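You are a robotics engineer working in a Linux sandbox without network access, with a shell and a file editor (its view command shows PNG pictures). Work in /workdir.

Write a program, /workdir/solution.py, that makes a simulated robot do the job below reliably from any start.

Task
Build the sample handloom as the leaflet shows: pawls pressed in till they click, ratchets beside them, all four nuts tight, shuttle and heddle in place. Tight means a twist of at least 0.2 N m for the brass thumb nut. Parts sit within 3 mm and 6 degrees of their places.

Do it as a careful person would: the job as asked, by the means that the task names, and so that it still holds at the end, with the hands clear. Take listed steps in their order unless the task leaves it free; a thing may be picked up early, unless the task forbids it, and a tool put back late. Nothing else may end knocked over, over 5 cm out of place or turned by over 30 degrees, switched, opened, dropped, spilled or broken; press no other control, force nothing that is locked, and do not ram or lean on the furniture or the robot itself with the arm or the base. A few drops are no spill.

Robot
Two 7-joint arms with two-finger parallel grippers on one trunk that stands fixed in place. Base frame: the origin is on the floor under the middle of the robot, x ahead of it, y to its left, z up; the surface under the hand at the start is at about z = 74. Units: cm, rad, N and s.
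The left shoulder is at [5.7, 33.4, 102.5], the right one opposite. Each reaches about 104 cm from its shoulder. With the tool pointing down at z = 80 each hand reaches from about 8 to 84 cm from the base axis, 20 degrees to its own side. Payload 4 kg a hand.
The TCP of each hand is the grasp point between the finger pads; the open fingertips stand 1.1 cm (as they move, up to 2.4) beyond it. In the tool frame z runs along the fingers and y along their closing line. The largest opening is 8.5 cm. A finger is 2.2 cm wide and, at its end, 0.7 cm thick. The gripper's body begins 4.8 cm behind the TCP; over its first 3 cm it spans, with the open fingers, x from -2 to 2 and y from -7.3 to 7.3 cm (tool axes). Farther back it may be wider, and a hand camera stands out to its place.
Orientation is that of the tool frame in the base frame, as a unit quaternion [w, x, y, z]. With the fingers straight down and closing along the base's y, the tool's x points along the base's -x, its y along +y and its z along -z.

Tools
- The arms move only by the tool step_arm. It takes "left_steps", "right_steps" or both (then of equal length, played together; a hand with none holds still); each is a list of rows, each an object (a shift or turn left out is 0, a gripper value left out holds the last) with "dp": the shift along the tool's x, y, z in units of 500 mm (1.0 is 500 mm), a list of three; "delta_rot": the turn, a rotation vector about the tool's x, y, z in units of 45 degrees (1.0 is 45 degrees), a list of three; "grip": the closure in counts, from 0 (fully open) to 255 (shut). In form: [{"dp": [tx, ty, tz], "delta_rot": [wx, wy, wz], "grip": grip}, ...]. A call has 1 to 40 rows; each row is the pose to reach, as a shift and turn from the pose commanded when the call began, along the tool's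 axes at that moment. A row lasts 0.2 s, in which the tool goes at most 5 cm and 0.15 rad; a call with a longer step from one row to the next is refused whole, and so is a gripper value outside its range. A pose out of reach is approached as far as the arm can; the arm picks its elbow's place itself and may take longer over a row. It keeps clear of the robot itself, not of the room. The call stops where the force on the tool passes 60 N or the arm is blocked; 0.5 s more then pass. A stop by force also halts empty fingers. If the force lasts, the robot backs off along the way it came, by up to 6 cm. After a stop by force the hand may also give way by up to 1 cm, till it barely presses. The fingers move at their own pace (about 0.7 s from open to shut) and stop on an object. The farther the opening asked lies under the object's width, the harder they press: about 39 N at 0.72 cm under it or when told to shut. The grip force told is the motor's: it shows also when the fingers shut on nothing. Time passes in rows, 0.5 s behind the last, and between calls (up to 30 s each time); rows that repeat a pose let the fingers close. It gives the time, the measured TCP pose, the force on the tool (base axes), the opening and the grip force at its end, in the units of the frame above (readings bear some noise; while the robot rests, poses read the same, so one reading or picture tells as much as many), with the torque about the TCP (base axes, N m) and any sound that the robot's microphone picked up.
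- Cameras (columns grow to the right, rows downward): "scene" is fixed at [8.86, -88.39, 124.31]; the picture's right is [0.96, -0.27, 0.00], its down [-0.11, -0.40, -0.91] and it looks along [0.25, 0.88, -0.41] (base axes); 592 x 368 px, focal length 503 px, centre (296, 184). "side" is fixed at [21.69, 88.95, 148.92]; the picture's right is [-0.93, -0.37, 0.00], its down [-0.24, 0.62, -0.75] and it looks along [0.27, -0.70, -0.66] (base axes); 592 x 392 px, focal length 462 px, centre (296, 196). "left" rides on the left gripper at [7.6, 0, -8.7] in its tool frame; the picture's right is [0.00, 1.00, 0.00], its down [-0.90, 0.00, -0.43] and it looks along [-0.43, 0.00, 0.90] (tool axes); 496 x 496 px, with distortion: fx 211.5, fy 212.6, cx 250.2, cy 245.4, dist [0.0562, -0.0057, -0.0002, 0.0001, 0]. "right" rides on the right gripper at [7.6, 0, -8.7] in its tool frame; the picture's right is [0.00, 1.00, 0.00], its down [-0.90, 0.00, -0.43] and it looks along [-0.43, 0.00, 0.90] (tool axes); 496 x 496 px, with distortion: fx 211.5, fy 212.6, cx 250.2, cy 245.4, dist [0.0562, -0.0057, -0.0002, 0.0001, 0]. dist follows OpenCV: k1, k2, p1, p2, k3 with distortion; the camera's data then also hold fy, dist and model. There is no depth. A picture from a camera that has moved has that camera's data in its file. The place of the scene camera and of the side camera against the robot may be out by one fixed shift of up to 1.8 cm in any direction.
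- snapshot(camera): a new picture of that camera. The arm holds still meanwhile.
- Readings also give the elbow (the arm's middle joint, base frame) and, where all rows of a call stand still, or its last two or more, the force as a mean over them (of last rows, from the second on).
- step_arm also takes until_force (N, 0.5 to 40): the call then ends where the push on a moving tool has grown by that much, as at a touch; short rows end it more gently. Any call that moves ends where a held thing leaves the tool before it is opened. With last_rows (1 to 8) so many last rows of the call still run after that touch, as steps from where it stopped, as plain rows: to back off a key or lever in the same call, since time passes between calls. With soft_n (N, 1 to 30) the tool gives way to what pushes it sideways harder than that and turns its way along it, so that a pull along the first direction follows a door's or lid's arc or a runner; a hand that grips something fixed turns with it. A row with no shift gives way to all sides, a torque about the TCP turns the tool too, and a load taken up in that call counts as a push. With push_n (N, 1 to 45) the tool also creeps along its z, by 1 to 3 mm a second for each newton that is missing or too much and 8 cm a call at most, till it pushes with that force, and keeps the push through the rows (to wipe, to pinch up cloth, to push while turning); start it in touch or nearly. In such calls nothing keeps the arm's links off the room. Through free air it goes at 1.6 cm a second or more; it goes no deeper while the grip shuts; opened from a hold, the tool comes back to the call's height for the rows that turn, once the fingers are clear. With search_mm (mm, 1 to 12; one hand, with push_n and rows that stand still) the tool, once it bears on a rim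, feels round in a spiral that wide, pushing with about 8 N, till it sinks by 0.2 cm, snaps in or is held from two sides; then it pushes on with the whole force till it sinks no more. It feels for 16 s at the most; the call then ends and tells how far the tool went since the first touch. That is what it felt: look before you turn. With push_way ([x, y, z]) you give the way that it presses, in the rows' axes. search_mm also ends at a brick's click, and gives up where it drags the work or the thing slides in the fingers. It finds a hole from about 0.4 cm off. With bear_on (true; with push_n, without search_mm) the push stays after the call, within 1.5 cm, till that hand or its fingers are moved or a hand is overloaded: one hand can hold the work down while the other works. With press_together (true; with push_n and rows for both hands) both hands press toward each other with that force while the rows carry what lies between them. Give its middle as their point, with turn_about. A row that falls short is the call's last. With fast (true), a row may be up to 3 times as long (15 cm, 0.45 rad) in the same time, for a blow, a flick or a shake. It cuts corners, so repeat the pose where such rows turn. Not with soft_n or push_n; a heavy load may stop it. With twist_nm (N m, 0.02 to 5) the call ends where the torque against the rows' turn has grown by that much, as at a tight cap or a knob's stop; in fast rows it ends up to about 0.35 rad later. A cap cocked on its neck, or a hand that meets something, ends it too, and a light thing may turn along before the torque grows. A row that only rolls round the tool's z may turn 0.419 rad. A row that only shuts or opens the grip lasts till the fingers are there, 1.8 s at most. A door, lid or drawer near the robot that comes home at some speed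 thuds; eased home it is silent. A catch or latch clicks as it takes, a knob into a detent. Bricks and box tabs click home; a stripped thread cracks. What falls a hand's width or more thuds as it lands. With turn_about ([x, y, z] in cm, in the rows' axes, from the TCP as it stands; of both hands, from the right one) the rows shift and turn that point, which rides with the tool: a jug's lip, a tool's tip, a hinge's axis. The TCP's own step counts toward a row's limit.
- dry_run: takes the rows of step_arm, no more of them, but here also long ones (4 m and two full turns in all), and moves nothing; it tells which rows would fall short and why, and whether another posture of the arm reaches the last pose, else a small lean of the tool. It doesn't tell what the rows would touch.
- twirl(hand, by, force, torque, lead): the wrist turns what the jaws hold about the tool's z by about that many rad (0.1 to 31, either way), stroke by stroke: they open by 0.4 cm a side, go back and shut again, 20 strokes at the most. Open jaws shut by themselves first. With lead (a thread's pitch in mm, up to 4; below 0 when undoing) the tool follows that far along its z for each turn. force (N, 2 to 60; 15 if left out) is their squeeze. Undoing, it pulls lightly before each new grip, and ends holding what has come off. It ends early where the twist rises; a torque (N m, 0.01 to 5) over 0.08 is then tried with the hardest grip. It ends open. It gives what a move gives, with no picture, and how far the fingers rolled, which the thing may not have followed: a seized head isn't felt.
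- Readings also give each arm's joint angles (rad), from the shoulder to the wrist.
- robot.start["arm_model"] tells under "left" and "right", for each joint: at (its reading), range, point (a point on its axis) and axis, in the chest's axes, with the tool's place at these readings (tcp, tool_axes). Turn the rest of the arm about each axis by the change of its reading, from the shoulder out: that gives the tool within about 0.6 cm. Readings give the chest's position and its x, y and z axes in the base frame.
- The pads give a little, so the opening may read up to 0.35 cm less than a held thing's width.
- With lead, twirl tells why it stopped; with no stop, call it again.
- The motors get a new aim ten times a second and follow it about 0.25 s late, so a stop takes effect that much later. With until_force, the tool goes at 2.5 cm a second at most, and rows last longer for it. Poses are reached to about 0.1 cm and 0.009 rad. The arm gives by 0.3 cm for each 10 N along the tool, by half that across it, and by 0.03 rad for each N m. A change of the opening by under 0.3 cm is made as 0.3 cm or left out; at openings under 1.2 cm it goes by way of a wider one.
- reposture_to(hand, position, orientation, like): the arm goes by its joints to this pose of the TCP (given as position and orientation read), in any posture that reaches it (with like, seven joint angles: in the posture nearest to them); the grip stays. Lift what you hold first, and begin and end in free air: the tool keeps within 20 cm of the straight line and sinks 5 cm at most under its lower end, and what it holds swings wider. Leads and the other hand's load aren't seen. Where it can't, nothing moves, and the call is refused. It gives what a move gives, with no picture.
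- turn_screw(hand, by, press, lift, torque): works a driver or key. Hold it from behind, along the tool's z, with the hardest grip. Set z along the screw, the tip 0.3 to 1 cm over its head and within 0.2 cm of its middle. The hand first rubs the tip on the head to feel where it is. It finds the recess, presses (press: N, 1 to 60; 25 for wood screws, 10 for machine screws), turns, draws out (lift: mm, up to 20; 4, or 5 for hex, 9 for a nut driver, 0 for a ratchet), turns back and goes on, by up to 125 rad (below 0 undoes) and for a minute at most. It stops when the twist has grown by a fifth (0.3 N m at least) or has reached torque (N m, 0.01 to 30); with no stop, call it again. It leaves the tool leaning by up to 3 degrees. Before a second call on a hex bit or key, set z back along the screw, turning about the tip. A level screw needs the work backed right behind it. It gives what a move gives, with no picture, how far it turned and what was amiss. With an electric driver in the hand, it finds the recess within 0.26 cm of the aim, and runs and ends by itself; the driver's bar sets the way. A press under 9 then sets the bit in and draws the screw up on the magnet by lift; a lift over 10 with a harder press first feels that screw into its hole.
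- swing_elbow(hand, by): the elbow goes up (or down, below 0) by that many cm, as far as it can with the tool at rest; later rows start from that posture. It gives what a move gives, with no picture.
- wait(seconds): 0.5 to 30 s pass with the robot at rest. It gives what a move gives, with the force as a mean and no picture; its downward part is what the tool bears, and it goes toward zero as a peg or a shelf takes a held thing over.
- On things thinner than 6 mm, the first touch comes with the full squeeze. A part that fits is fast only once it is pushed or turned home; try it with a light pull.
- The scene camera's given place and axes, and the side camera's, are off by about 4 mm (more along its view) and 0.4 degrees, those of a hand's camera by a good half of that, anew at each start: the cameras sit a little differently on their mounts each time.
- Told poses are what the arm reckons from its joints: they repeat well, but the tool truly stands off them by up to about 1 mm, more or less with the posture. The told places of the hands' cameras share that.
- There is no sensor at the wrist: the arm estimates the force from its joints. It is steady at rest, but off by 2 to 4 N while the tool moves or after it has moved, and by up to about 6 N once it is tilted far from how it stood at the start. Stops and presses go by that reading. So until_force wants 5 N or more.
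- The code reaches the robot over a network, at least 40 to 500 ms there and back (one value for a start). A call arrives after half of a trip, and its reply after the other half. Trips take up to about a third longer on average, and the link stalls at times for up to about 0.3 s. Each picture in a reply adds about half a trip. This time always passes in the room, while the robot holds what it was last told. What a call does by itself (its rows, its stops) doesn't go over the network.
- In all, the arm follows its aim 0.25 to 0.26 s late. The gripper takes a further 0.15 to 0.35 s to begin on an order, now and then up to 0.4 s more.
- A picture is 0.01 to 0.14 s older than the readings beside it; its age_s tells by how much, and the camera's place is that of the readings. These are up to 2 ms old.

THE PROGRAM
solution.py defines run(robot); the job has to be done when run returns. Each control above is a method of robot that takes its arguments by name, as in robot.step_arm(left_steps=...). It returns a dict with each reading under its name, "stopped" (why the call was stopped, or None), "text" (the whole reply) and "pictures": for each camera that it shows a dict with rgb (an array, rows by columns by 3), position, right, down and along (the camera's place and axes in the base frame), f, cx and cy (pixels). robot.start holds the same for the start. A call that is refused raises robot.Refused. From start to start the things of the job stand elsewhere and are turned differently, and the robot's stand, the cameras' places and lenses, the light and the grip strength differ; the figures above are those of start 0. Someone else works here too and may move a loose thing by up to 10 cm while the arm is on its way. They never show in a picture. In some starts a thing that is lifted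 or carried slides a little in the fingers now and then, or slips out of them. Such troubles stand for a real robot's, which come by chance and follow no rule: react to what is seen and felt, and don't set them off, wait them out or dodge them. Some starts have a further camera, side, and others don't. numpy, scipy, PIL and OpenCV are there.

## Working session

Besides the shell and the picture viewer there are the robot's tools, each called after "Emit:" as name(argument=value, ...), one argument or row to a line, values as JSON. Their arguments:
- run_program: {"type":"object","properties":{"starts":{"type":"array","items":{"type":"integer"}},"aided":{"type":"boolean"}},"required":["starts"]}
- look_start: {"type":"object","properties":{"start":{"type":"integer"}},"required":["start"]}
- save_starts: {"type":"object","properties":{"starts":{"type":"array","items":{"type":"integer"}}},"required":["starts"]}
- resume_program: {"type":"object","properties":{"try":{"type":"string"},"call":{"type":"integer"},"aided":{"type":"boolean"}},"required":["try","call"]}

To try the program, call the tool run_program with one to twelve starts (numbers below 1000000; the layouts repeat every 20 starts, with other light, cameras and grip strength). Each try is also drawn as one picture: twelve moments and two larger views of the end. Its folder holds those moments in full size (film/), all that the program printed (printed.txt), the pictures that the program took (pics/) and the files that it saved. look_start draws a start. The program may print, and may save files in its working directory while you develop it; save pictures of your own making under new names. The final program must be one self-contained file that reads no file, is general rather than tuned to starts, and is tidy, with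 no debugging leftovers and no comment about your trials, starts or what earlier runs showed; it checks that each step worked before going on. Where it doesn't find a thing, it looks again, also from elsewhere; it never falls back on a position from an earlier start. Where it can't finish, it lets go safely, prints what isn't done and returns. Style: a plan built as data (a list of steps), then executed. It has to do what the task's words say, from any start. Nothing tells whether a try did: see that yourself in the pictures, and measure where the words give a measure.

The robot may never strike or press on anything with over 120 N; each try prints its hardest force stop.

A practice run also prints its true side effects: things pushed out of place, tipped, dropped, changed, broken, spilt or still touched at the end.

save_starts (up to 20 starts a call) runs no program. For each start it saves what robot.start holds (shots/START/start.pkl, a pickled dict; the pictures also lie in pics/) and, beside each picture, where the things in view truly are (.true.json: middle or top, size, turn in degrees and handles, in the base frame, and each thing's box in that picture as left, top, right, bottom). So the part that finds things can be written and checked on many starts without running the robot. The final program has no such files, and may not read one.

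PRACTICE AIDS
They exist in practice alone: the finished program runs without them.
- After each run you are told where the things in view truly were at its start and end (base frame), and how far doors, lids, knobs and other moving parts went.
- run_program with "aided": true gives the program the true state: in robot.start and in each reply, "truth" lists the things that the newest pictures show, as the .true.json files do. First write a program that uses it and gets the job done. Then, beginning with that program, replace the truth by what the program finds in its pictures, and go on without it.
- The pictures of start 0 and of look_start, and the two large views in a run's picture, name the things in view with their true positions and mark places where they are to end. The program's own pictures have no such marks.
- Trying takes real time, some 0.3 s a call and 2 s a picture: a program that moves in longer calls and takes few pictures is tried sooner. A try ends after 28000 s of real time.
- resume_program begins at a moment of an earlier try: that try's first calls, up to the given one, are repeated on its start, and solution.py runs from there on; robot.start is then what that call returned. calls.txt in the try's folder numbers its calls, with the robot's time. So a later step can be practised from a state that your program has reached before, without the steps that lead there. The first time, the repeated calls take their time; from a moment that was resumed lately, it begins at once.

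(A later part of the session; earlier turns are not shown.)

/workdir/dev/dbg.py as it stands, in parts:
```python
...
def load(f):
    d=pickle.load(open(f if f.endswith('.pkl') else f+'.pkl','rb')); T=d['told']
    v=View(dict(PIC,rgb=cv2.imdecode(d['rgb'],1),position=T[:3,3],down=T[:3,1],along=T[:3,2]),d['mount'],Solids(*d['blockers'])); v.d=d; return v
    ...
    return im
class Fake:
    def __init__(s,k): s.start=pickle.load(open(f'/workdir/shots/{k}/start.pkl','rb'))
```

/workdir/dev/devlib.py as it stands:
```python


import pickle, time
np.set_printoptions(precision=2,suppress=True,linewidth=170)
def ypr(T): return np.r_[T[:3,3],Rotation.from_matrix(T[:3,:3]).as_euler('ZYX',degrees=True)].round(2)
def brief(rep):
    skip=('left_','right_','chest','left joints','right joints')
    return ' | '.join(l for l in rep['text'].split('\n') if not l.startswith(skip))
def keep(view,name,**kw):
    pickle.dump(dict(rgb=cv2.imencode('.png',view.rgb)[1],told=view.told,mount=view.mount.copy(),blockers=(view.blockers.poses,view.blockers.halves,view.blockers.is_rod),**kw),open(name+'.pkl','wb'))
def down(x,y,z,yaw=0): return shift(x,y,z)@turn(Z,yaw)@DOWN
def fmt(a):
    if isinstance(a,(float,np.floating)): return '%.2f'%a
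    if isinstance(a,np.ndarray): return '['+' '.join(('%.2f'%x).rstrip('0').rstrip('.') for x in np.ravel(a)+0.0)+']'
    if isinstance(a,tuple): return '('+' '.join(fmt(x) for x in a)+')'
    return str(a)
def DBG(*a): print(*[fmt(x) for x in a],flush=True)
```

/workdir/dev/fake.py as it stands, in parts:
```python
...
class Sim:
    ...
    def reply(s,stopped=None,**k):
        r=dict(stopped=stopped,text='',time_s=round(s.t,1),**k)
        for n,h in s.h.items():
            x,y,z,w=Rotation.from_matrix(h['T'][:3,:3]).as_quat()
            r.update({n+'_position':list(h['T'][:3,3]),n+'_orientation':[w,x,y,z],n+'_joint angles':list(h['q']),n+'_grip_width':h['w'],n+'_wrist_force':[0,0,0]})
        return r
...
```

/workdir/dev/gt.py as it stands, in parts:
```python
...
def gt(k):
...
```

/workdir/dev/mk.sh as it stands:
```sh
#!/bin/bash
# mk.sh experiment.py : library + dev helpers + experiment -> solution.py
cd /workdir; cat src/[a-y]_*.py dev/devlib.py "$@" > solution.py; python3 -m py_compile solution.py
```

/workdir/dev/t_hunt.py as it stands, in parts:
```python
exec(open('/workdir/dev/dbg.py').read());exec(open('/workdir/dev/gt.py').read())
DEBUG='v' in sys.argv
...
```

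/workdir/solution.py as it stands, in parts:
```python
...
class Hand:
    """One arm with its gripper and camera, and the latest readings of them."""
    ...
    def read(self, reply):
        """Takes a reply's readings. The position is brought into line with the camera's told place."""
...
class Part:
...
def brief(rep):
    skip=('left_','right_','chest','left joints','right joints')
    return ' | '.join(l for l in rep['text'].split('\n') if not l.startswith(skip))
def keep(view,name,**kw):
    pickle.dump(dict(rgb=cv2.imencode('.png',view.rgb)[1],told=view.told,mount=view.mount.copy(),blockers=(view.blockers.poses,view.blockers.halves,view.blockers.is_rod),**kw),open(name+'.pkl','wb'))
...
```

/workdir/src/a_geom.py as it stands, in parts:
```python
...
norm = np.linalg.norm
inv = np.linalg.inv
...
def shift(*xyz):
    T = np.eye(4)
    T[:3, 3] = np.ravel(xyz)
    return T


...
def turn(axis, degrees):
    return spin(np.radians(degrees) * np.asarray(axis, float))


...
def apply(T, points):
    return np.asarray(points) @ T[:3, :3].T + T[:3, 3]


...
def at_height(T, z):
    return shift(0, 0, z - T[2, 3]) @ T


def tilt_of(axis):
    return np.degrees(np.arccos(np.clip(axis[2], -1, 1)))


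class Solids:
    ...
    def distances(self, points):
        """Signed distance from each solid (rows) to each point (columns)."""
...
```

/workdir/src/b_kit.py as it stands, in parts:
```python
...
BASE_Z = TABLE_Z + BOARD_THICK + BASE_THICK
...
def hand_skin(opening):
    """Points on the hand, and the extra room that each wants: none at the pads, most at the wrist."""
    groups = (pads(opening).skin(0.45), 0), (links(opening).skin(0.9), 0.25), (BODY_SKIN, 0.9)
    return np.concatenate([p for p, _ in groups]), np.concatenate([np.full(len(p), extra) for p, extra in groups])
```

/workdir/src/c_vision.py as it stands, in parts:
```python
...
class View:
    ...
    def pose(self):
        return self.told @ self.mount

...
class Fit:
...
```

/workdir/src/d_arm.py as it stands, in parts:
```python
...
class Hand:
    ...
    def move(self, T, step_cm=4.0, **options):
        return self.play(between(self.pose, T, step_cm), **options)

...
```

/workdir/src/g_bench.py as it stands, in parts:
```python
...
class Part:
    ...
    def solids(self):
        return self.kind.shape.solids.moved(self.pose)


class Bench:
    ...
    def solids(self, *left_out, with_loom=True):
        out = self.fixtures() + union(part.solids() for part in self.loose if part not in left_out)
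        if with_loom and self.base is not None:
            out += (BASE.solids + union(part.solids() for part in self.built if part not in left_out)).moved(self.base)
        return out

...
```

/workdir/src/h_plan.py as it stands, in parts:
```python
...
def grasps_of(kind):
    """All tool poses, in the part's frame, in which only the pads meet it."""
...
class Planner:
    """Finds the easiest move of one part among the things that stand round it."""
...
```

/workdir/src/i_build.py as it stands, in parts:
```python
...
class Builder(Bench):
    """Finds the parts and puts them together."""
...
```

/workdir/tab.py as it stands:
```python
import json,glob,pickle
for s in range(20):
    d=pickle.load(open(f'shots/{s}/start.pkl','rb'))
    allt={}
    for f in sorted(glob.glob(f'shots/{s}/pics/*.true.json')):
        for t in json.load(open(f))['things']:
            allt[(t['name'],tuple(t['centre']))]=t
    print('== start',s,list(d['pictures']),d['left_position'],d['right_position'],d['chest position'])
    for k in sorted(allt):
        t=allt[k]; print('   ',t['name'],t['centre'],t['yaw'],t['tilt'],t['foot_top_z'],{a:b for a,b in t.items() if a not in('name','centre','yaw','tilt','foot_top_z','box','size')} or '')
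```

```bash
cd /workdir; sed -n 1,270p src/i_build.py
```

```text
# ---------------------------------------------------------------- building

# Where to look for the base, as tool positions; then where each hand looks over the tray, and for what.
OVERVIEWS = (((42, -12), (58, -12), (54, 6), (42, 10)), ((34, -26), (50, -28), (62, -2), (34, 0)))
SWEEPS = {"right": ((-15, -12), (-10, -28), (-12, -43), (2, -43), (14, -43), (8, -26)),
          "left": ((-17, 19), (-17, 36), (-4, 42), (-3, 20), (12, 22), (16, 40), (4, 34))}
GROUPS = {"right": ([CLOTH_BEAMS], [WARP_BEAMS], [SHUTTLES], [PAWLS] * 2, [NUTS] * 4),
          "left": ([HEDDLES], [CHEEKS] * 2, [BEARINGS] * 4 + [POSTS] * 2)}
SURE = 0.55


@dataclass(eq=False)
class Held(Part):
    """A part in the fingers, with its pose in the tool's frame."""
    width: float = 0.0


@dataclass
class Step:
    """One part to put in: its seat in the base's frame, how far over it the part slides, and what takes it home."""
    name: str
    kind: Kind
    seat: np.ndarray
    stands_off: float = 0.0
    finish: object = None


class Builder(Bench):
    """Finds the parts and puts them together."""

    def __init__(self, robot):
        super().__init__(robot)
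        self.held = self.holder = None

    # -- finding

    def find_base(self):
        hand, views = self.hands[1], []
        self.call_on(hand)
        for spots in OVERVIEWS:
            for x, y in spots:
                self.travel(hand, shift(x, y, 101) @ turn(Z, -20) @ DOWN, WIDE)
                views.append(hand.look())
            for _, fit in hunt([BASES], views, ((20, -45, TABLE_Z + BOARD_THICK), (90, 40, BASE_Z + 0.1)), Solids()):
                if fit.support > SURE:
                    self.base = at_height(levelled(BASES, fit.pose)[0], BASE_Z)
                    self.tray = self.base.copy()
                    return
        raise Trouble("the base is not to be seen")

    def calibrate(self, hand, first):
        """Measures the hand's camera against the base, and brings the hand's reckoning into line with it."""
        views, middle = [], self.base[:3, 3]
        for attempt in range(2):
            for yaw in (0, 60, 120, 170):
                near = at_height(shift(middle), 95) @ turn(Z, hand.side * (yaw + 30 * attempt)) @ DOWN
                views.append(self.look_at(hand, middle, 30, apart_from=[view.eye for view in views], near=near, slant=22))
            seen = fit_mount(views, BASE, self.base, Solids(), 0.05)
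            DBG('calibrated', hand.name, ypr(seen), ypr(hand.mount), rate_pose(views, BASE, seen).support)  #dbg
            if rate_pose(views, BASE, seen).support > SURE:
                if first:
                    self.base = at_height(levelled(BASES, seen)[0], BASE_Z)
                    self.tray = self.base.copy()
                hand.correct(self.base[:3, 3] - seen[:3, 3], views)
                return views
            views, hand.mount[:] = [], np.eye(4)
        raise Trouble(f"the {hand.name} camera does not show the base clearly")

    def region(self, kind, middle, half):
        """The lowest and highest corner of the space round a point in which a part may lie."""
        corners = apply(self.tray, [(x, y, 0) for x in (-23, 28) for y in (-58, 56)])
        low, high = np.maximum(corners.min(0), middle - half), np.minimum(corners.max(0), middle + half)
        on_loom = bool(self.built) and norm((middle - self.base[:3, 3])[:2]) < 25
        return (*low[:2], TABLE_Z), (*high[:2], TABLE_Z + (11.5 if on_loom or kind is HEDDLES else 8))

    def sweep(self, hand, slant, offset=0):
        spots = apply(self.tray, [(x + offset, y, -1) for x, y in SWEEPS[hand.name]])
        return [self.look_at(hand, spot, 28, slant=slant) for spot in spots]

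    def collect(self, wanted, views, middle, half):
        """Adds the parts found to the loose ones, and strikes them off the wanted kinds."""
        for kind, fit in hunt(wanted, views, self.region(wanted[0], middle, half), self.solids()):
            self.loose.append(Part(kind, kind.tidied(fit.pose)))
            wanted.remove(kind)
            DBG('found', kind.name, ypr(self.loose[-1].pose), fit.support)  #dbg

    def search_tray(self, groups):
        """Looks over the whole tray from new sides till the groups of parts are all found."""
        for slant, offset in ((22, -3), (12, 4)):
            if any(groups):
                views = [view for hand in self.hands for view in self.sweep(hand, slant, offset)]
                views += [self.look_at(self.working[0], apply(self.base, (x, 0, 0)), 28) for x in (-14, 2)]
                for wanted in filter(None, groups):
                    self.collect(wanted, views, self.tray[:3, 3], 60)

    def survey(self):
        self.find_base()
        groups = []
        for hand in self.hands[::-1]:
            views = self.calibrate(hand, first=not groups) + self.sweep(hand, 8)
            for wanted in map(list, GROUPS[hand.name]):
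                self.collect(wanted, views, apply(self.tray, (0, 30 * hand.side, 0)), np.array((30, 28, 0)))
                groups.append(wanted)
        self.search_tray(groups)

    def examine(self, hand, part, near):
        """Fits a loose part from close by. Returns the pictures, or None if it had to be sought elsewhere."""
        kind, middle, views = part.kind, part.pose[:3, 3].copy(), []
        others = self.solids(part)
        for slant in (25, 20, 30):
            views.append(self.look_at(hand, middle, 20 if kind.small else 24, apart_from=[view.eye for view in views],
                                      near=near, slant=slant, sight=others))
            if len(views) > 1:
                fit = settle(kind, views, [part.pose], others.near(middle, 30))
                DBG('examined', kind.name, ypr(kind.tidied(fit.pose)), fit.support, len(views))  #dbg
                if fit.support > (SURE if len(views) > 2 else 0.64) and gap(fit.pose, part.pose)[0] < 2:
                    part.pose = kind.tidied(fit.pose)
                    return views
        self.loose.remove(part)
        wanted, count = [kind], len(self.loose)
        self.collect(wanted, views, middle, 6 + kind.shape.size)
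        if not wanted and gap(self.loose[-1].pose, part.pose)[0] < 2.5:
            part.pose = self.loose.pop().pose
            self.loose.insert(count, part)
            return views
        self.seek(wanted, hand, middle)
        return None

    def seek(self, wanted, hand, middle):
        """Looks for a missing part round where it was, and then all over the tray."""
        if wanted:
            spots = [middle * (1, 1, 0) + Z * BASE_Z + 7 * T[:3, 0] for T in turns(Z, 90)]
            views = [self.look_at(hand, spot, 29, slant=12) for spot in spots]
            self.collect(wanted, views, middle, 14 + wanted[0].shape.size)
        self.search_tray([wanted])
        if wanted:
            raise Trouble(f"a {wanted[0].name} is not to be found")

    def refit_base(self, views, in_front):
        """Follows the loom, which slides easily on the felt."""
        loom, others = self.loom(), self.solids(with_loom=False) + in_front
        fits = []
        for step in [np.zeros(3)] + [0.8 * T[:3, 0] for T in turns(Z, 60)]:
            fits.append(fit_pose(views, loom, shift(step) @ self.base, others, ON_BASE_LEVEL, (8, 5, 4, 3, 2, 2)))
            if fits[-1].support > SURE:
                break
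        best = max(fits, key=lambda fit: fit.support)
        DBG('  base', ypr(best.pose)[:4], 'by', ypr(inv(self.base) @ best.pose)[[0, 1, 3]], best.support, best.count)  #dbg
        if best.support < 0.42:
            raise Trouble("the loom is not where it was")
        self.base = best.pose

    def find_loom(self):
        """Fits the loom afresh from farther off."""
        hand, views = self.nearest_hand(self.base[:3, 3]), []
        for _ in range(3):
            views.append(self.look_at(hand, self.base[:3, 3], 30, apart_from=[view.eye for view in views]))
        try:
            self.refit_base(views, Solids())
        except Trouble:
            for _, fit in hunt([BASES], views, self.region(BASES, self.base[:3, 3], 28), self.solids(with_loom=False)):
                self.base = at_height(levelled(BASES, fit.pose)[0], BASE_Z)
            self.refit_base(views, Solids())

    def nearest_hand(self, point):
        return min(self.hands, key=lambda hand: norm(hand.arm.shoulder - point))

    # -- taking and setting down

    def take(self, part, move, views):
        """Looks once more from just over the part, closes on it and keeps it as the held one."""
        hand, kind, hold = move.hand, part.kind, move.grasp.hold
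        self.call_on(hand)
        self.travel(hand, move.start @ move.grasp.tool @ shift(0, 0, -STANDOFF), move.opening)
        view, others = hand.look(), self.solids(part)
        level = levelled(kind, move.start)[1] < 1
        fit = fit_pose(views + [view], kind.shape, move.start, others, leeway((0.02, 0.02, 5) if level else 3, 0.3), (4, 3, 2, 2))
        last = rate_pose([view], kind.shape, fit.pose, others)
        DBG('  take', hand.name, ypr(fit.pose), 'by', ypr(inv(move.start) @ fit.pose), fit.support, last.support, last.count)  #dbg
        if last.support < 0.33:
            raise Trouble(f"the {kind.name} is no longer where it was")
        tool = fit.pose @ move.grasp.tool
        hand.move(tool @ shift(0, 0, -STANDOFF + 0.5))
        hand.move(tool, 0.6, until_force=9)
        if gap(hand.pose, tool)[0] > 0.35:
            raise Trouble(f"the fingers do not get round the {kind.name}")
        pose = inv(hand.pose) @ fit.pose
        hand.grip(0)
        if abs(hand.opening - hold.width) > 0.35:
            hand.grip(move.opening)
            raise Trouble(f"the {kind.name} is not squarely between the fingers")
        self.loose.remove(part)
        self.held, self.holder = Held(kind, squared(pose, hold), width=hold.width), hand
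        DBG('  held', hand.opening, ypr(move.grasp.tool @ self.held.pose))  #dbg

    def check_hold(self, view):
        """Measures the part in the fingers, where it can only have slid along the pads."""
        hand, held = self.holder, self.held
        shape, T, others = held.kind.shape, hand.pose @ held.pose, self.solids()
        still = fit_pose([view], shape, T, others, leeway(0.1, (0.02, 0.005, 0.01), hand.pose), (3, 2, 2))
        sliding, slid = leeway((0.05, 8, 0.05), (0.5, 0.01, 0.5), hand.pose), still
        jolts = [shift(0.4 * s * axis) for axis in (X, Z) for s in SIDES] + [turn(Y, angle) for angle in (-15, -6, 6, 15)]
        pivot = hand.pose @ shift(0, 0, 1.5)
        for jolt in SAME + jolts * (still.support < SURE):
            fit = fit_pose([view], shape, pivot @ jolt @ inv(pivot) @ T, others, sliding, (10, 7, 5, 3, 2, 2))
            slid = max(slid, fit, key=lambda fit: fit.support)
        best = slid if slid.support > still.support + 0.12 else still
        DBG('  in hand', *((ypr(inv(hand.pose) @ f.pose @ inv(T) @ hand.pose), f.support) for f in (still, slid)), still.count)  #dbg
        held.pose = inv(hand.pose) @ best.pose
        return gap(T, best.pose)

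    def tool_for(self, pose, rise=0.0):
        return shift(0, 0, rise) @ pose @ inv(self.held.pose)

    def height_over(self, pose):
        return (self.holder.pose @ self.held.pose)[2, 3] - pose[2, 3]

    def lower(self, pose, force):
        """Takes the held part straight down till it bears on something."""
        self.holder.move(self.tool_for(pose, -0.5), 0.3, until_force=force)
        self.still_held()

    def still_held(self):
        if self.holder.opening < self.held.width - 0.5:
            raise Slipped(f"a {self.held.kind.name} slipped out of the {self.holder.name} hand")

    def let_go(self):
        """Opens the fingers and draws back. Returns the part as it then lies."""
        hand, part = self.holder, Part(self.held.kind, self.holder.pose @ self.held.pose)
        hand.grip(self.held.width + LET_GO)
        self.held = None
        hand.move(hand.pose @ shift(0, 0, -STANDOFF), 1.5)
        return part

    def set_down(self, end):
        hand = self.holder
        self.travel(hand, self.tool_for(end, 2.5), carrying=self.held)
        self.check_hold(hand.look())
        hand.move(self.tool_for(end, 1.2), 1.5)
        self.lower(end, 6)
        DBG('  set down', ypr(end), self.height_over(end))  #dbg
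        if self.height_over(end) > 0.6:
            raise Trouble("something is in the way on the felt")
        part = self.let_go()
        part.pose = part.kind.tidied(levelled(part.kind, part.pose)[0])
        part.handled = True
        self.loose.append(part)

    # -- putting in

    def put_in(self, step, seat):
        """Brings the held part over its seat, aims by the camera, and lets it down into it."""
        hand, kind = self.holder, step.kind
        self.travel(hand, self.tool_for(self.base @ seat, kind.entry + 1.5), carrying=self.held)
        for attempt in range(3):
            view = hand.look()
            distance, angle = self.check_hold(view)
            if distance > 0.8 or angle > 12:
                raise Trouble(f"the {kind.name} has slid too far in the fingers")
            self.refit_base([view], self.held.kind.shape.solids.moved(hand.pose @ self.held.pose))
            goal = self.base @ seat
            hand.move(self.tool_for(goal, kind.entry + 0.6), 1.5)
            hand.move(self.tool_for(goal, kind.entry + 0.4))
            self.lower(shift(0, 0, step.stands_off) @ goal, 7)
            DBG('  lowered', ypr(inv(goal) @ hand.pose @ self.held.pose), hand.force)  #dbg
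            if self.height_over(goal) > step.stands_off + 0.25:
                hand.press(8, 3, search_mm=3 + attempt)
                self.still_held()
```

```bash
cd /workdir; sed -n 271,519p src/i_build.py
```

```text
                DBG('  searched', ypr(inv(goal) @ hand.pose @ self.held.pose), brief(hand.reply))  #dbg
            if self.height_over(goal) < step.stands_off + 0.25:
                return
            hand.move(shift(0, 0, kind.entry + 1.5 - self.height_over(goal)) @ hand.pose, 1.0)
            self.still_held()
        raise Trouble(f"the {step.name} does not go in")

    def press_home(self, step):
        """Presses a pawl till it clicks: first in the grip, then with the shut fingers on its top."""
        hand, top = self.holder, self.base @ step.seat @ shift(0, 0, 3)
        if not hand.clicked and tilt_of(-hand.pose[:3, 2]) < 5:
            hand.press(30)
        part = self.let_go()
        DBG('  clicked', hand.clicked, ypr(inv(self.base @ step.seat) @ part.pose))  #dbg
        if not hand.clicked:
            tool = frame(top[:3, 3] + finger_tip(0) * Z, hand.pose[:3, 1], -Z)
            self.travel(hand, shift(0, 0, 2.5) @ tool, 0)
            hand.move(shift(0, 0, -0.3) @ tool, 0.3, until_force=8)
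            for force in (35, 45):
                if not hand.clicked:
                    hand.press(force)
            hand.move(shift(0, 0, STANDOFF) @ hand.pose, 1.5)
            hand.grip(3)
            DBG('  clicked', hand.clicked)  #dbg
        return hand.clicked

    def tighten(self, step):
        """Runs a nut down its thread till it is tight on its block."""
        hand, nut = self.holder, self.holder.pose @ self.held.pose
        if norm((nut - hand.pose)[:2, 3]) > 0.12 or tilt_of(-hand.pose[:3, 2]) > 1.5:
            hand.grip(self.held.width + LET_GO)
            hand.move(frame(nut[:3, 3] + Z * (finger_tip(self.held.width) - 0.3), hand.pose[:3, 1], -Z))
        self.held, start, rolled = None, hand.pose[2, 3], 0
        for _ in range(4):
            reply = hand.call("twirl", by=25, lead=THREAD_PITCH, torque=NUT_TORQUE)
            rolled += reply["fingers rolled"]
            DBG('  twirled', start - hand.pose[2, 3], ypr(hand.pose), hand.force, brief(reply))  #dbg
            if "rose to the torque" in reply["text"] and rolled > 25:
                break
        hand.move(shift(0, 0, STANDOFF) @ hand.pose, 1.5)
        return "rose to the torque" in reply["text"]

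    def confirm(self, hand, step, seat):
        """Checks by the camera that a part lies in its seat. Where it does not, it counts as loose again."""
        kind, views = step.kind, [hand.look()]
        for _ in range(3):
            self.refit_base(views, kind.shape.solids.moved(self.base @ seat))
            goal, others = self.base @ seat, self.solids()
            fit = fit_pose(views, kind.shape, goal, others, leeway(1.5, 0.1), (5, 4, 3, 2, 2))
            distance, angle = gap(kind.tidied(goal), kind.tidied(fit.pose))
            DBG('  confirm', ypr(inv(goal) @ fit.pose), fit.support, fit.count)  #dbg
            if fit.support > 0.45 and distance < 0.25 and (angle < 4.5 or kind is NUTS):
                return
            views.append(self.look_at(hand, goal[:3, 3], 22, apart_from=[view.eye for view in views], slant=25))
        self.loose.append(Part(kind, fit.pose, handled=True))
        raise Trouble(f"the {step.name} is not in its place")

    # -- the steps

    def choose(self, part, seat):
        """The move to the seat, or one to the felt where that is much the easier. Tells which it is."""
        planner = Planner(self, part)
        direct, detour = planner.to_seat(seat), 12 if part.handled else 3.5
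        if direct.hand is None or direct.cost > detour:
            aside = planner.to_felt(seat)
            if aside.hand is not None and (direct.hand is None or aside.cost + detour < direct.cost):
                aside.cost += detour
                return aside, False
        return direct, True

    def attempt(self, step, part):
        """Takes one part on by one move. Returns whether it is then in its seat."""
        move, views = self.choose(part, self.base @ step.seat)[0], None
        hand = move.hand or self.nearest_hand(part.pose[:3, 3])
        while views is None:
            views = self.examine(hand, part, None if move.hand is None else move.start @ move.grasp.tool)
            if views is None:
                return False
            move, direct = self.choose(part, self.base @ step.seat)
            if move.hand is None:
                raise Trouble(f"no hand can take the {part.kind.name} as it lies")
            if move.hand is not hand:
                self.call_on(move.hand)
                hand, views = move.hand, None
        DBG('move', step.name, hand.name, direct, move.cost, ypr(move.start @ move.grasp.tool), ypr(move.end @ move.grasp.tool), move.grasp.hold.point, move.opening)  #dbg
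        self.trying = hand, move.start @ move.grasp.tool
        self.take(part, move, views)
        self.trying = hand, move.end @ move.grasp.tool
        if not direct:
            self.set_down(move.end)
            return False
        seat, hand.clicked = inv(self.base) @ move.end, False
        self.put_in(step, seat)
        home = step.finish(self, step) if step.finish else self.let_go()
        self.confirm(hand, step, seat)
        self.built.append(Part(step.kind, seat))
        if not home:
            raise Unfinished(f"the {step.name} is in its place, but did not go home")
        return True

    def install(self, step):
        part = None
        for _ in range(9):
            try:
                if not any(other.kind is step.kind for other in self.loose):
                    self.seek([step.kind], self.nearest_hand(self.base[:3, 3]), (self.base @ step.seat)[:3, 3])
                part = min((other for other in self.loose if other.kind is step.kind),
                           key=lambda other: self.choose(other, self.base @ step.seat)[0].cost + 2 * other.troubles - 3 * other.handled)
                if self.attempt(step, part):
                    return
            except Trouble as trouble:
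                print(f"{step.name}: {trouble}")
                self.recover(step, part, trouble)
        raise Unfinished(f"the {step.name} could not be put in")

    def recover(self, step, part, trouble):
        """Empties the hand and takes it clear, so that the step can begin again."""
        hand = self.working[0]
        if self.trying is not None and not isinstance(trouble, Slipped):
            self.failed.append(self.trying)
        self.trying = None
        if part in self.loose:
            part.troubles += 1
        if self.held is not None:
            self.put_aside(self.base @ step.seat)
        else:
            hand.move(hand.pose @ shift(0, 0, -2), 1.5)
        if self.built or "loom" in str(trouble):
            self.find_loom()

    def put_aside(self, seat):
        """Sets the held part down on free felt, or notes where it has fallen."""
        hand = self.holder
        for _ in range(3):
            part = Part(self.held.kind, hand.pose @ self.held.pose)
            try:
                self.still_held()
                planner = Planner(self, part)
                ends, costs = planner.resting_places(seat, [(np.eye(4), 0)])
                tools = ends.reshape(-1, 4, 4) @ inv(self.held.pose)
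                costs = costs + planner.leaning(tools, 30, 62) + planner.turning(tools, hand.pose)
                index = planner.easiest(hand, tools, costs, (self.held.width + LET_GO,), 2.5, 40)[1]
                if index is None:
                    raise Unfinished(f"there is no room to put down the {part.kind.name}")
                self.trying = hand, tools[index]
                self.set_down(ends[index])
                return
            except Slipped:
                self.held = None
                hand.move(shift(0, 0, 3) @ hand.pose, opening=5)
                self.seek([part.kind], hand, part.pose[:3, 3])
                return
            except Trouble:
                self.failed.append(self.trying)
        raise Unfinished(f"the {part.kind.name} cannot be put down")

    def draw_base_near(self):
        """Slides the base a little where a stud is out of an upright hand's easy reach."""
        studs = apply(self.base, [(s * STUD_X, t * STUD_Y, 0) for s in SIDES for t in SIDES])
        part = Part(BASES, self.base)
        things = self.solids(with_loom=False)
        things = things[things.halves[:, :2].min(1) < 15]

        def cost(step):
            reach = max(min(norm((stud + step - hand.arm.shoulder)[:2]) for hand in self.hands) for stud in studs)
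            blocked = things.room(apply(shift(step) @ self.base, BASE.skin)) < 0.45
            return max(reach, 69) + 0.15 * norm(step) + NEVER * blocked

        steps = [np.array((x, y, 0)) for x in np.arange(-3.3, 0.1, 0.3) for y in np.arange(-3, 3.1, 0.5) if np.hypot(x, y) < 4]
        step = min(steps, key=cost)
        if cost(np.zeros(3)) < 70.3 or cost(step) > cost(np.zeros(3)):
            return
        base, self.base = self.base, None
        move = Planner(self, part).best_move(np.array([shift(step) @ base]), 0, 1, 30, 40)
        self.base = base
        DBG('shift base', step, cost(step), move.cost)  #dbg
        if move.hand is None:
            raise Unfinished("the base is too far off")
        hand, tool = move.hand, move.start @ move.grasp.tool
        self.call_on(hand)
        self.travel(hand, tool @ shift(0, 0, -STANDOFF), move.opening)
        self.refit_base([hand.look()], Solids())
        hand.move(self.base @ move.grasp.tool, 0.6, until_force=9)
        hand.grip(0)
        if abs(hand.opening - move.grasp.hold.width) < 0.35:
            before = hand.pose
            hand.move(shift(step) @ hand.pose, 0.4, until_force=20)
            self.base = shift((hand.pose - before)[:3, 3] * (1, 1, 0)) @ self.base
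        hand.grip(move.grasp.hold.width + LET_GO)
        hand.move(hand.pose @ shift(0, 0, -STANDOFF), 1.5)
        self.refit_base([hand.look()], Solids())

    def stand_clear(self):
        """Lets go of what is held, as low as it can, and takes both hands away."""
        if self.held is not None:
            self.holder.move(at_height(self.holder.pose, TABLE_Z + 2), 0.5, until_force=7)
            self.let_go()
        for hand in self.working:
            self.rest(hand)


def squared(pose, hold):
    """A part's pose in the tool's frame once the pads have centred and squared it."""
    axis = pose[:3, :3] @ hold.axis
    out = spin(np.cross(axis, Y * np.sign(axis[1]))) @ pose
    out[:3, 3] = apply(pose, hold.point) * (1, 0, 1) - out[:3, :3] @ hold.point
    return out


# ---------------------------------------------------------------- the leaflet

THREAD_PITCH, NUT_TORQUE = 1.0, 0.3
ENDS, FLANKS = {"back": 1, "front": -1}, {"left": 1, "right": -1}


def facing(s):
    return turn(Z, 0 if s > 0 else 180)


PLAN = [
    *(Step(f"{end} pawl", PAWLS, shift(s * SOCKET_X, SOCKET_Y, 1.9), 0.2, Builder.press_home) for end, s in ENDS.items()),
    *(Step(f"{flank} cheek", CHEEKS, shift(0, t * STUD_Y, 2.5)) for flank, t in FLANKS.items()),
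    Step("warp beam", WARP_BEAMS, shift(AXLE_X, 0, 4.72)),
    Step("cloth beam", CLOTH_BEAMS, shift(-AXLE_X, 0, 4.72)),
    *(Step(f"{end} {flank} bearing block", BEARINGS, shift(s * (STUD_X + 1.8), t * STUD_Y, 5.7) @ facing(s))
      for flank, t in FLANKS.items() for end, s in ENDS.items()),
    *(Step(f"{end} {flank} nut", NUTS, shift(s * STUD_X, t * STUD_Y, 7.2), 0.65, Builder.tighten)
      for flank, t in FLANKS.items() for end, s in ENDS.items()),
    *(Step(f"{flank} heddle block", POSTS, shift(0, t * STUD_Y, 6.4) @ facing(t)) for flank, t in FLANKS.items()),
    Step("shuttle", SHUTTLES, shift(SHUTTLE_X, 0, 4.65)),
    Step("heddle", HEDDLES, shift(0, 0, 10.2)),
]


def run(robot):
    builder, to_do = Builder(robot), list(PLAN)
    try:
        builder.survey()
        builder.draw_base_near()
        while to_do:
            builder.install(to_do[0])
            print(f"{to_do.pop(0).name}: done")
            DBG('time', builder.working[0].reply['time_s'], 'cpu', time.process_time())  #dbg
    except (Trouble, Unfinished, robot.Refused) as reason:
        print(f"Stopped: {reason}. Not done: {', '.join(step.name for step in to_do)}.")
    try:
        builder.stand_clear()
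    except (Trouble, robot.Refused) as reason:
        print(f"The hands are not clear: {reason}.")
```

```bash
cd /workdir; cat > dev/log.py <<'EOF'
_n=[0,0]
_look=Hand.look
def look(s):
    v=_look(s);_n[0]+=1;keep(v,'v%03d'%_n[0],tool=s.pose,hand=s.name);print('    [v%03d c%d]'%(_n[0],_n[1]));return v
Hand.look=look
class Counted:
    def __init__(s,r): s.r=r;s.start=r.start;s.Refused=r.Refused
    def __getattr__(s,k):
        f=getattr(s.r,k)
        def g(**a):
            _n[1]+=1;rep=f(**a)
            if 'heard' in rep['text'] or rep.get('stopped') and not ('until_force' in a or 'push_n' in a or k=='twirl') or 'short' in rep['text']: print('    !c%d'%_n[1],k,brief(rep)[:260])
            return rep
        return g
_K={k.name:k for k in (BASES,PAWLS,CHEEKS,CLOTH_BEAMS,WARP_BEAMS,BEARINGS,NUTS,POSTS,SHUTTLES,HEDDLES)}
def _dump(b,i):
    P=lambda L:[(p.kind.name,p.pose,p.handled,p.troubles) for p in L]
    pickle.dump(dict(i=i,n=list(_n),tray=b.tray,base=b.base,loose=P(b.loose),built=P(b.built),working=[h.name for h in b.working],
        failed=[(h.name,T) for h,T in b.failed],hands=[dict(mount=h.mount,offsets=h.offsets,bias=h.bias,arm=h.arm.__dict__,reply={k:v for k,v in h.reply.items() if k not in('pictures','arm_model','truth')}) for h in b.hands]),open('state%02d.pkl'%i,'wb'))
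    print('== state%02d at call %d'%(i,_n[1]))
def _restore(b,d):
    P=lambda L:[Part(_K[n],T,h,t) for n,T,h,t in L];H={h.name:h for h in b.hands}
    b.tray,b.base,b.loose,b.built=d['tray'],d['base'],P(d['loose']),P(d['built']);b.working=[H[n] for n in d['working']];b.failed=[(H[n],T) for n,T in d['failed']]
    for h,e in zip(b.hands,d['hands']): h.mount,h.offsets,h.bias=e['mount'],e['offsets'],e['bias'];h.arm.__dict__.update(e['arm']);h.read(e['reply'])
_install=Builder.install
def install(s,step):
    _dump(s,PLAN.index(step) if step in PLAN else 99);return _install(s,step)
Builder.install=install
_run=run
RESUME=None
def run(robot):
    if RESUME:
        d=pickle.load(open(RESUME,'rb'));_n[:]=d['n'];c=Counted(robot);c.start=pickle.load(open('/workdir/shots/0/start.pkl','rb'))
        Builder.survey=lambda s:_restore(s,d);Builder.draw_base_near=lambda s:None;del PLAN[:d['i']]
        i0=d['i'];Builder.install=lambda s,step:(_dump(s,i0+PLAN.index(step)),_install(s,step))[1]
        return _run(c)
    _run(Counted(robot))
EOF
cat > dev/res.sh <<'EOF'
#!/bin/bash
# res.sh RUN NN : build a solution.py that resumes from runs/RUN/stateNN.pkl
cd /workdir; echo "RESUME='/workdir/runs/$1/state$2.pkl'" > /tmp/res.py; dev/mk.sh dev/log.py /tmp/res.py $3; grep "== state$2" runs/$1/printed.txt
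EOF
chmod +x dev/res.sh; sed -i "s/^class Fake:/def DBG(*a): pass\nclass Fake:/" dev/dbg.py
dev/mk.sh dev/log.py; time python3 -c "
import solution as s,time
for k in (s.BASES,s.PAWLS,s.CHEEKS,s.CLOTH_BEAMS,s.BEARINGS,s.NUTS,s.POSTS,s.SHUTTLES,s.HEDDLES):
    t=time.time();print(k.name,len(s.grasps_of(k)),round(time.time()-t,2))
"
```

```text
base 15 0.03
pawl 192 0.06
cheek 16 0.04
cloth beam 22 0.03
bearing block 624 0.22
thumb nut 144 0.04
heddle block 240 0.1
shuttle 48 0.03
heddle 12 0.02
real	0m1.127s
user	0m1.171s
sys	0m0.072s
```

```bash
cd /workdir; python3 tab.py 2>/dev/null | head -30; cat > dev/t_sim.py <<'EOF'
exec(open('/workdir/dev/dbg.py').read());exec(open('/workdir/dev/gt.py').read());exec(open('/workdir/dev/fake.py').read())
def brief(r): return ''
KN={'bearing':BEARINGS,'post':POSTS,'cheek':CHEEKS,'nut':NUTS,'pawl':PAWLS,'heddle':HEDDLES,'shuttle':SHUTTLES,'cloth':CLOTH_BEAMS,'warp':WARP_BEAMS,'green':CLOTH_BEAMS,'cream':WARP_BEAMS}
def fit_pose(views,shape,guess,*a,**k): return Fit(guess,0.8,100)
def rate_pose(views,shape,T,*a): return Fit(T,0.8,100)
def settle(kind,views,g,*a): return Fit(g[0],0.8,100)
def fit_mount(v,s,T,*a): return T
class S2(Sim):
    def gripped(s,n,w):
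        s.h[n]['w']=w if w>0 or not s.want else s.want
    want=0
    def step_arm(s,**k):
        r=Sim.step_arm(s,**k)
        if 'push_n' in k: r['text']='heard: snap'
        return r
    def twirl(s,hand,**k):
        s.t+=160;r=s.reply();r['text']='rose to the torque';r['fingers rolled']=38;return r
V='-v' in sys.argv
for k in [int(a) for a in sys.argv[1:] if a!='-v'] or range(20):
    t0=time.process_time();R=S2(k);G=gt(k)
    C=np.mean([T[:3,3] for n,_,T,_ in G if n=='pawl'],0)+(17,9.8,0);B=shift(C[0],C[1],BASE_Z)
    P=[]
    for n,sh,T,tl in G:
        if any(m==n and norm(T[:3,3]-U[:3,3])<0.5 for m,U in P): continue
        if n=='post' and tl>60: T=at_height(T@turn(X,90),75.8)
        P.append((n,T))
    nuts=[T for n,T in P if n=='nut'];rng=np.random.default_rng(k)
    while sum(n=='nut' for n,_ in P)<4:
        T=shift(C[0]+rng.uniform(-18,10),C[1]+rng.uniform(-43,-38),75.6)
        if all(norm(T[:3,3]-U[:3,3])>3.5 for n,U in P): P.append(('nut',T))
    def hunt(wanted,views,region,solids):
        if wanted[0] is BASES: return [(BASES,Fit(B,0.8,100))]
        return [(KN[n],Fit(T,0.8,100)) for n,T in P if KN[n] in wanted]
    log=[]
    def DBG(*a):
        if a[0]=='move':
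            log.append('%s:%s%s%.1f'%(''.join(w[0] for w in a[1].split()),a[2][0].upper(),'' if a[3] else '*',a[4]))
            if V: print(a)
        if a[0]=='shift base': log.append('shift%s %.1f'%(a[1][:2].round(1),a[2]));R.want=5.5
    _take=Builder.__dict__.get('_take',Builder.take);Builder._take=_take
    def take(s,part,move,views): R.want=move.grasp.hold.width;return _take(s,part,move,views)
    Builder.take=take
    import io,contextlib;o=io.StringIO()
    with contextlib.redirect_stdout(sys.stdout if V else o): run(R)
    print(k,C[:2].round(1),'t%.0f cpu%.0f'%(R.t,time.process_time()-t0),R.n,' '.join(log),[l for l in o.getvalue().split('\n') if l and not l.endswith('done')][:4],flush=True)
EOF
timeout 500 python3 dev/t_sim.py 7
```

```text
== start 0 ['scene', 'right', 'left', 'side'] [48.59, 31.48, 99.85] [50.76, -19.42, 102.59] [0.0, -0.02, 102.47]
    bearing block [25.9, 34.3, 75.5] 76.0 0 [74.8, 76.2] 
    bearing block [28.3, 39.8, 75.5] 81.0 0 [74.8, 76.2] 
    bearing block [28.5, 46.1, 75.5] -89.0 0 [74.8, 76.2] 
    bearing block [45.5, 41.0, 75.5] -90.0 0 [74.8, 76.2] 
    brass thumb nut [32.3, -34.1, 75.6] 168.0 0 [74.8, 76.4] 
    brass thumb nut [40.9, -37.4, 75.6] -172.0 0 [74.8, 76.4] 
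    cloth beam [41.2, -21.6, 77.2] -90.0 90 [74.6, 79.8] 
    heddle block [29.3, 27.7, 77.5] -28.0 0 [74.8, 80.2] 
    heddle block [64.8, 47.9, 75.0] 69.0 90 [74.0, 76.0] 
    loom cheek [44.5, 25.0, 77.3] -90.0 0 [74.8, 79.8] 
    loom cheek [48.0, 30.3, 77.3] 88.0 0 [74.8, 79.8] 
    orange stick shuttle [44.5, -28.5, 76.2] 0.0 0 [75.5, 76.9] 
    ratchet pawl [27.5, -5.5, 78.0] -90.0 0 [75.0, 81.0] 
    ratchet pawl [27.5, 0.5, 78.0] -90.0 0 [75.0, 81.0] 
    rigid heddle [44.5, 35.5, 79.2] 0.0 0 [74.8, 83.6] 
    warp beam [41.2, -13.9, 77.2] -90.0 90 [74.6, 79.8] 
== start 1 ['scene', 'right', 'left', 'side'] [43.7, 14.23, 109.34] [47.74, -25.93, 102.23] [-0.0, 0.0, 102.48]
    bearing block [26.1, 30.2, 75.5] -128.0 0 [74.8, 76.2] 
    bearing block [27.3, 20.8, 75.5] 104.0 0 [74.8, 76.2] 
    bearing block [32.3, 36.6, 75.5] -19.0 0 [74.8, 76.2] 
    bearing block [45.4, 29.9, 75.5] 80.0 0 [74.8, 76.2] 
    brass thumb nut [32.5, -49.3, 75.1] -15.0 46 [73.3, 77.0] 
    brass thumb nut [39.0, -48.3, 75.6] -118.0 0 [74.8, 76.4] 
    cloth beam [41.1, -31.6, 77.2] -90.0 90 [74.6, 79.8] 
    heddle block [54.7, 33.7, 77.7] -143.0 0 [75.0, 80.4] 
    heddle block [61.1, 30.8, 76.7] -169.0 0 [74.0, 79.4] 
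    loom cheek [43.8, 16.2, 77.3] -88.0 0 [74.8, 79.8] 
    loom cheek [44.5, 20.2, 77.3] -90.0 0 [74.8, 79.8] 
    orange stick shuttle [44.5, -38.5, 76.2] 0.0 0 [75.5, 76.9] 
7 [44.5  2.3] t350 cpu30 {'rep': 0, 'pic': 85, 'short': 0} bp:L0.5 fp:L0.5 lc:L0.1 ['right cheek: no hand can take the cheek as it lies', 'right cheek: no hand can take the cheek as it lies', 'right cheek: no hand can take the cheek as it lies', 'right cheek: no hand can take the cheek as it lies']
```

```bash
cd /workdir; cat > /tmp/t1.py <<'EOF'
exec(open('/workdir/dev/t_sim.py').read().split("V='-v'")[0])
for k in range(20):
    R=S2(k);G=gt(k)
    C=np.mean([T[:3,3] for n,_,T,_ in G if n=='pawl'],0)+(17,9.8,0);B=shift(C[0],C[1],BASE_Z)
    b=Builder(R);b.base=B;b.tray=B.copy();b.loose=[Part(KN[n],T) for n,_,T,_ in G]
    out=[]
    for p in b.loose:
        if p.kind is CHEEKS:
            pl=Planner(b,p);r=[]
            for g in grasps_of(CHEEKS):
                T=p.pose@g.tool
                if tilt_of(-T[:3,2])<1:
                    for o in (3.4,2.8):
                        pts,ex=hand_skin(o);d=pl.solids.distances(apply(T,pts))-ex;i,j=np.unravel_index(d.argmin(),d.shape);r.append((round(d.min(),2),pts[j].round(1).tolist()))
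            print(k,ypr(inv(B)@p.pose)[:4],r[:4])
EOF
python3 /tmp/t1.py | head -24; grep -n "cheek" dev/e[5-9].py | head
```

```text
0 [ 0.  17.7  0.9  0. ] [(np.float64(1.19), [1.4, -3.4, -1.2]), (np.float64(1.37), [1.4, -3.7, -1.7]), (np.float64(1.19), [-1.4, 3.4, -1.2]), (np.float64(1.37), [-1.4, 3.7, -1.7])]
0 [  3.5  23.    0.9 178. ] [(np.float64(-0.85), [0.0, 5.2, -3.2]), (np.float64(-0.63), [1.4, 4.9, -3.1]), (np.float64(-0.85), [0.0, -5.2, -3.2]), (np.float64(-0.63), [-1.4, -4.9, -3.1])]
1 [-0.7 18.9  0.9  2. ] [(np.float64(0.34), [1.4, -2.7, -0.7]), (np.float64(0.47), [1.4, -2.4, -0.7]), (np.float64(0.34), [-1.4, 2.7, -0.7]), (np.float64(0.47), [-1.4, 2.4, -0.7])]
1 [ 0.  22.9  0.9  0. ] [(np.float64(-0.75), [1.4, -5.2, -3.2]), (np.float64(-0.49), [1.4, -4.9, -3.1]), (np.float64(-0.75), [-1.4, 5.2, -3.2]), (np.float64(-0.49), [-1.4, 4.9, -3.1])]
2 [ 0.  17.7  0.9  0. ] [(np.float64(1.08), [-1.4, -3.4, -1.2]), (np.float64(1.25), [-0.7, -3.1, -1.2]), (np.float64(1.08), [1.4, 3.4, -1.2]), (np.float64(1.25), [-0.7, 3.1, -1.2])]
2 [ 0.  22.9  0.9  0. ] [(np.float64(-0.75), [1.4, -5.2, -3.2]), (np.float64(-0.49), [1.4, -4.9, -3.1]), (np.float64(-0.75), [-1.4, 5.2, -3.2]), (np.float64(-0.49), [-1.4, 4.9, -3.1])]
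3 [ 0.  17.7  0.9  0. ] [(np.float64(1.08), [-1.4, -3.4, -1.2]), (np.float64(1.25), [-0.7, -3.1, -1.2]), (np.float64(1.08), [1.4, 3.4, -1.2]), (np.float64(1.25), [-0.7, 3.1, -1.2])]
3 [ 0.  22.9  0.9  0. ] [(np.float64(-0.75), [1.4, -5.2, -3.2]), (np.float64(-0.49), [1.4, -4.9, -3.1]), (np.float64(-0.75), [-1.4, 5.2, -3.2]), (np.float64(-0.49), [-1.4, 4.9, -3.1])]
4 [ 0.  17.7  0.9  0. ] [(np.float64(1.08), [-1.4, -3.4, -1.2]), (np.float64(1.25), [-0.7, -3.1, -1.2]), (np.float64(1.08), [1.4, 3.4, -1.2]), (np.float64(1.25), [-0.7, 3.1, -1.2])]
4 [ 0.  22.9  0.9  0. ] [(np.float64(-0.75), [1.4, -5.2, -3.2]), (np.float64(-0.49), [1.4, -4.9, -3.1]), (np.float64(-0.75), [-1.4, 5.2, -3.2]), (np.float64(-0.49), [-1.4, 4.9, -3.1])]
5 [ 0.  17.7  0.9  0. ] [(np.float64(1.08), [-1.4, -3.4, -1.2]), (np.float64(1.25), [-0.7, -3.1, -1.2]), (np.float64(1.08), [1.4, 3.4, -1.2]), (np.float64(1.25), [-0.7, 3.1, -1.2])]
5 [ 0.  22.9  0.9  0. ] [(np.float64(-0.75), [1.4, -5.2, -3.2]), (np.float64(-0.49), [1.4, -4.9, -3.1]), (np.float64(-0.75), [-1.4, 5.2, -3.2]), (np.float64(-0.49), [-1.4, 4.9, -3.1])]
6 [ 0.  17.7  0.9  0. ] [(np.float64(1.08), [-1.4, -3.4, -1.2]), (np.float64(1.25), [-0.7, -3.1, -1.2]), (np.float64(1.08), [1.4, 3.4, -1.2]), (np.float64(1.25), [-0.7, 3.1, -1.2])]
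6 [ 0.  22.9  0.9  0. ] [(np.float64(-0.75), [1.4, -5.2, -3.2]), (np.float64(-0.49), [1.4, -4.9, -3.1]), (np.float64(-0.75), [-1.4, 5.2, -3.2]), (np.float64(-0.49), [-1.4, 4.9, -3.1])]
7 [ 0.  17.7  0.9  0. ] [(np.float64(1.08), [-1.4, -3.4, -1.2]), (np.float64(1.25), [-0.7, -3.1, -1.2]), (np.float64(1.08), [1.4, 3.4, -1.2]), (np.float64(1.25), [-0.7, 3.1, -1.2])]
7 [ 0.  22.9  0.9  0. ] [(np.float64(-0.75), [1.4, -5.2, -3.2]), (np.float64(-0.49), [1.4, -4.9, -3.1]), (np.float64(-0.75), [-1.4, 5.2, -3.2]), (np.float64(-0.49), [-1.4, 4.9, -3.1])]
8 [ 0.  17.7  0.9  0. ] [(np.float64(1.12), [-1.4, -3.4, -1.2]), (np.float64(1.3), [-1.4, -3.1, -1.2]), (np.float64(1.12), [1.4, 3.4, -1.2]), (np.float64(1.3), [1.4, 3.1, -1.2])]
8 [   5.3   23.2    0.9 -178. ] [(np.float64(-0.7), [1.4, 5.2, -3.2]), (np.float64(-0.8), [-1.4, 4.9, -3.1]), (np.float64(-0.7), [-1.4, -5.2, -3.2]), (np.float64(-0.8), [0.7, -4.9, -3.1])]
9 [ 0.  17.7  0.9  0. ] [(np.float64(1.08), [-1.4, -3.4, -1.2]), (np.float64(1.25), [-0.7, -3.1, -1.2]), (np.float64(1.08), [1.4, 3.4, -1.2]), (np.float64(1.25), [-0.7, 3.1, -1.2])]
9 [ 0.  22.9  0.9  0. ] [(np.float64(-0.75), [1.4, -5.2, -3.2]), (np.float64(-0.49), [1.4, -4.9, -3.1]), (np.float64(-0.75), [-1.4, 5.2, -3.2]), (np.float64(-0.49), [-1.4, 4.9, -3.1])]
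10 [-3.9 18.2  0.9 -4. ] [(np.float64(0.8), [-1.4, -2.7, -0.7]), (np.float64(0.89), [-1.4, -3.1, -1.2]), (np.float64(0.8), [1.4, 2.7, -0.7]), (np.float64(0.89), [1.4, 3.1, -1.2])]
10 [ 0.  22.9  0.9  0. ] [(np.float64(-0.75), [1.4, -5.2, -3.2]), (np.float64(-0.49), [1.4, -4.9, -3.1]), (np.float64(-0.75), [-1.4, 5.2, -3.2]), (np.float64(-0.49), [-1.4, 4.9, -3.1])]
11 [ 0.  17.7  0.9  0. ] [(np.float64(1.08), [-1.4, -3.4, -1.2]), (np.float64(1.25), [-0.7, -3.1, -1.2]), (np.float64(1.08), [1.4, 3.4, -1.2]), (np.float64(1.25), [-0.7, 3.1, -1.2])]
11 [ 0.  22.9  0.9  0. ] [(np.float64(-0.75), [1.4, -5.2, -3.2]), (np.float64(-0.49), [1.4, -4.9, -3.1]), (np.float64(-0.75), [-1.4, 5.2, -3.2]), (np.float64(-0.49), [-1.4, 4.9, -3.1])]
dev/e5.py:34:        B,v=see(L,BASE,B,hold=ON_LEVEL,others=CHEEK.solids.moved(L.pose@G));keep(v,f'cheek{sy}');goal=B@shift(0,sy*STUD_Y,2.5+STUD_TOP)
```

```bash
cd /workdir; cat dev/e5.py | head -50; ls runs; grep -n -i "cheek" runs/00[89]*/printed.txt | head -20
```

```text
def drop(H,goal,G,gap0=0.4,depth=1.0,search=True,n=10):
    H.move(shift(0,0,gap0)@goal@inv(G));print('  aim err',(H.pose@G)[:3,3]-goal[:3,3]);H.move(shift(0,0,-depth-gap0)@goal@inv(G),0.3,until_force=6);say(H,'touch');print('  rel',ypr(inv(goal)@H.pose@G))
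def run(robot):
    L,R=Hand(robot,'left'),Hand(robot,'right')
    travel(L,down(30,58,105,60),105)
    B=calibrate(R,(44.5,2.3,76.4))
    for P,sx in ((shift(27.5,-4.5,78),1),(shift(27.5,-10.5,78),-1)):
        T=tool_at(P,(0,0,3),1.8,1.2,-90)
        travel(R,shift(0,0,6)@T,opening=3);P,v=see(R,PAWL,P,hold=leeway(0.05,(1,1,0.05)))
        T=tool_at(P,(0,0,3),1.8,1.2,-90)
        G=inv(pick(R,T,1.2))@P
        goal=B@shift(sx*SOCKET_X,SOCKET_Y,3.0)
        travel(R,shift(0,0,1)@goal@inv(G),92)
        B,v=see(R,BASE,B,hold=ON_LEVEL);keep(v,f'pawl{sx}');goal=B@shift(sx*SOCKET_X,SOCKET_Y,3.0)
        P=fit_pose([v],PAWL,R.pose@G,hold=leeway((2,0.1,0.1),(0.02,0.3,0.05))).pose;print('in hand',ypr(P),ypr(R.pose@G),'goal',ypr(goal))
        G=inv(R.pose)@P
        if sx<0: goal=shift(0.15,0.15,0)@goal
        drop(R,goal,G,depth=2)
        if sx<0:
            R.play([R.aim]*3,push_n=10,search_mm=4);say(R,'search');print(ypr(inv(goal)@R.pose@G))
        for n in (10,20,30,40):
            R.play([R.aim]*6,push_n=n);say(R,f'push {n}');print(ypr(inv(goal)@R.pose@G))
        R.grip(2.6);say(R,'open');R.move(shift(0,0,5)@R.aim);P,v=see(R,PAWL,shift(0,0,-1.4)@goal,hold=leeway(0.5,(0.1,0.1,1)),others=BASE.solids.moved(B));keep(v,f'pawlin{sx}')
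        B,v=see(R,BASE,B,hold=ON_LEVEL)
    travel(R,down(30,-58,105,-60),105)
    B=calibrate(L,(44.5,2.3,76.4))
    for P,sy in ((shift(44.5,20,77.3),-1),(shift(44.5,25.2,77.3),1)):
        T=tool_at(P,(0,0,2.5),1.3,2,0)
        travel(L,shift(0,0,8)@T,opening=2.9);P,v=see(L,CHEEK,P,hold=ON_LEVEL)
        T=tool_at(P,(0,0,2.5),1.3,2,0)
        G=inv(pick(L,T,2,0.9))@P
        goal=B@shift(0,sy*STUD_Y,2.5+STUD_TOP)
        travel(L,shift(0,0,1)@goal@inv(G),93)
        B,v=see(L,BASE,B,hold=ON_LEVEL,others=CHEEK.solids.moved(L.pose@G));keep(v,f'cheek{sy}');goal=B@shift(0,sy*STUD_Y,2.5+STUD_TOP)
        P=fit_pose([v],CHEEK,L.pose@G,hold=leeway((1,2,1),(0.3,0.05,0.1))).pose;print('in hand',ypr(P),ypr(L.pose@G),'goal',ypr(goal))
        G=inv(L.pose)@P
        if sy>0: goal=shift(0.2,0.1,0)@goal
        drop(L,goal,G,depth=1.5)
        if L.reply['stopped']:
            L.play([L.aim]*3,push_n=8,search_mm=4);say(L,'search');print(ypr(inv(goal)@L.pose@G))
        L.move(shift(0,0,-9)@L.aim,0.5,until_force=8);say(L,'down');print(ypr(inv(goal)@L.pose@G))
        L.grip(3.4);L.move(shift(0,0,6)@L.aim);P,v=see(L,CHEEK,B@shift(0,sy*STUD_Y,2.5),hold=leeway(1,0.3));B,v=see(L,BASE,B,hold=ON_LEVEL)
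    travel(L,down(30,58,105,60),105)
002_start1
003_start0
004_start0
005_start7
006_start7
007_start7
008_start7
009_start7
010_start7
011_start7
012_start0
012_start15
012_start3
013_start0
013_start10
013_start15
013_start17
013_start19
013_start3
014_start19
015_start0
015_start10
015_start15
015_start17
015_start3
015_start4
```

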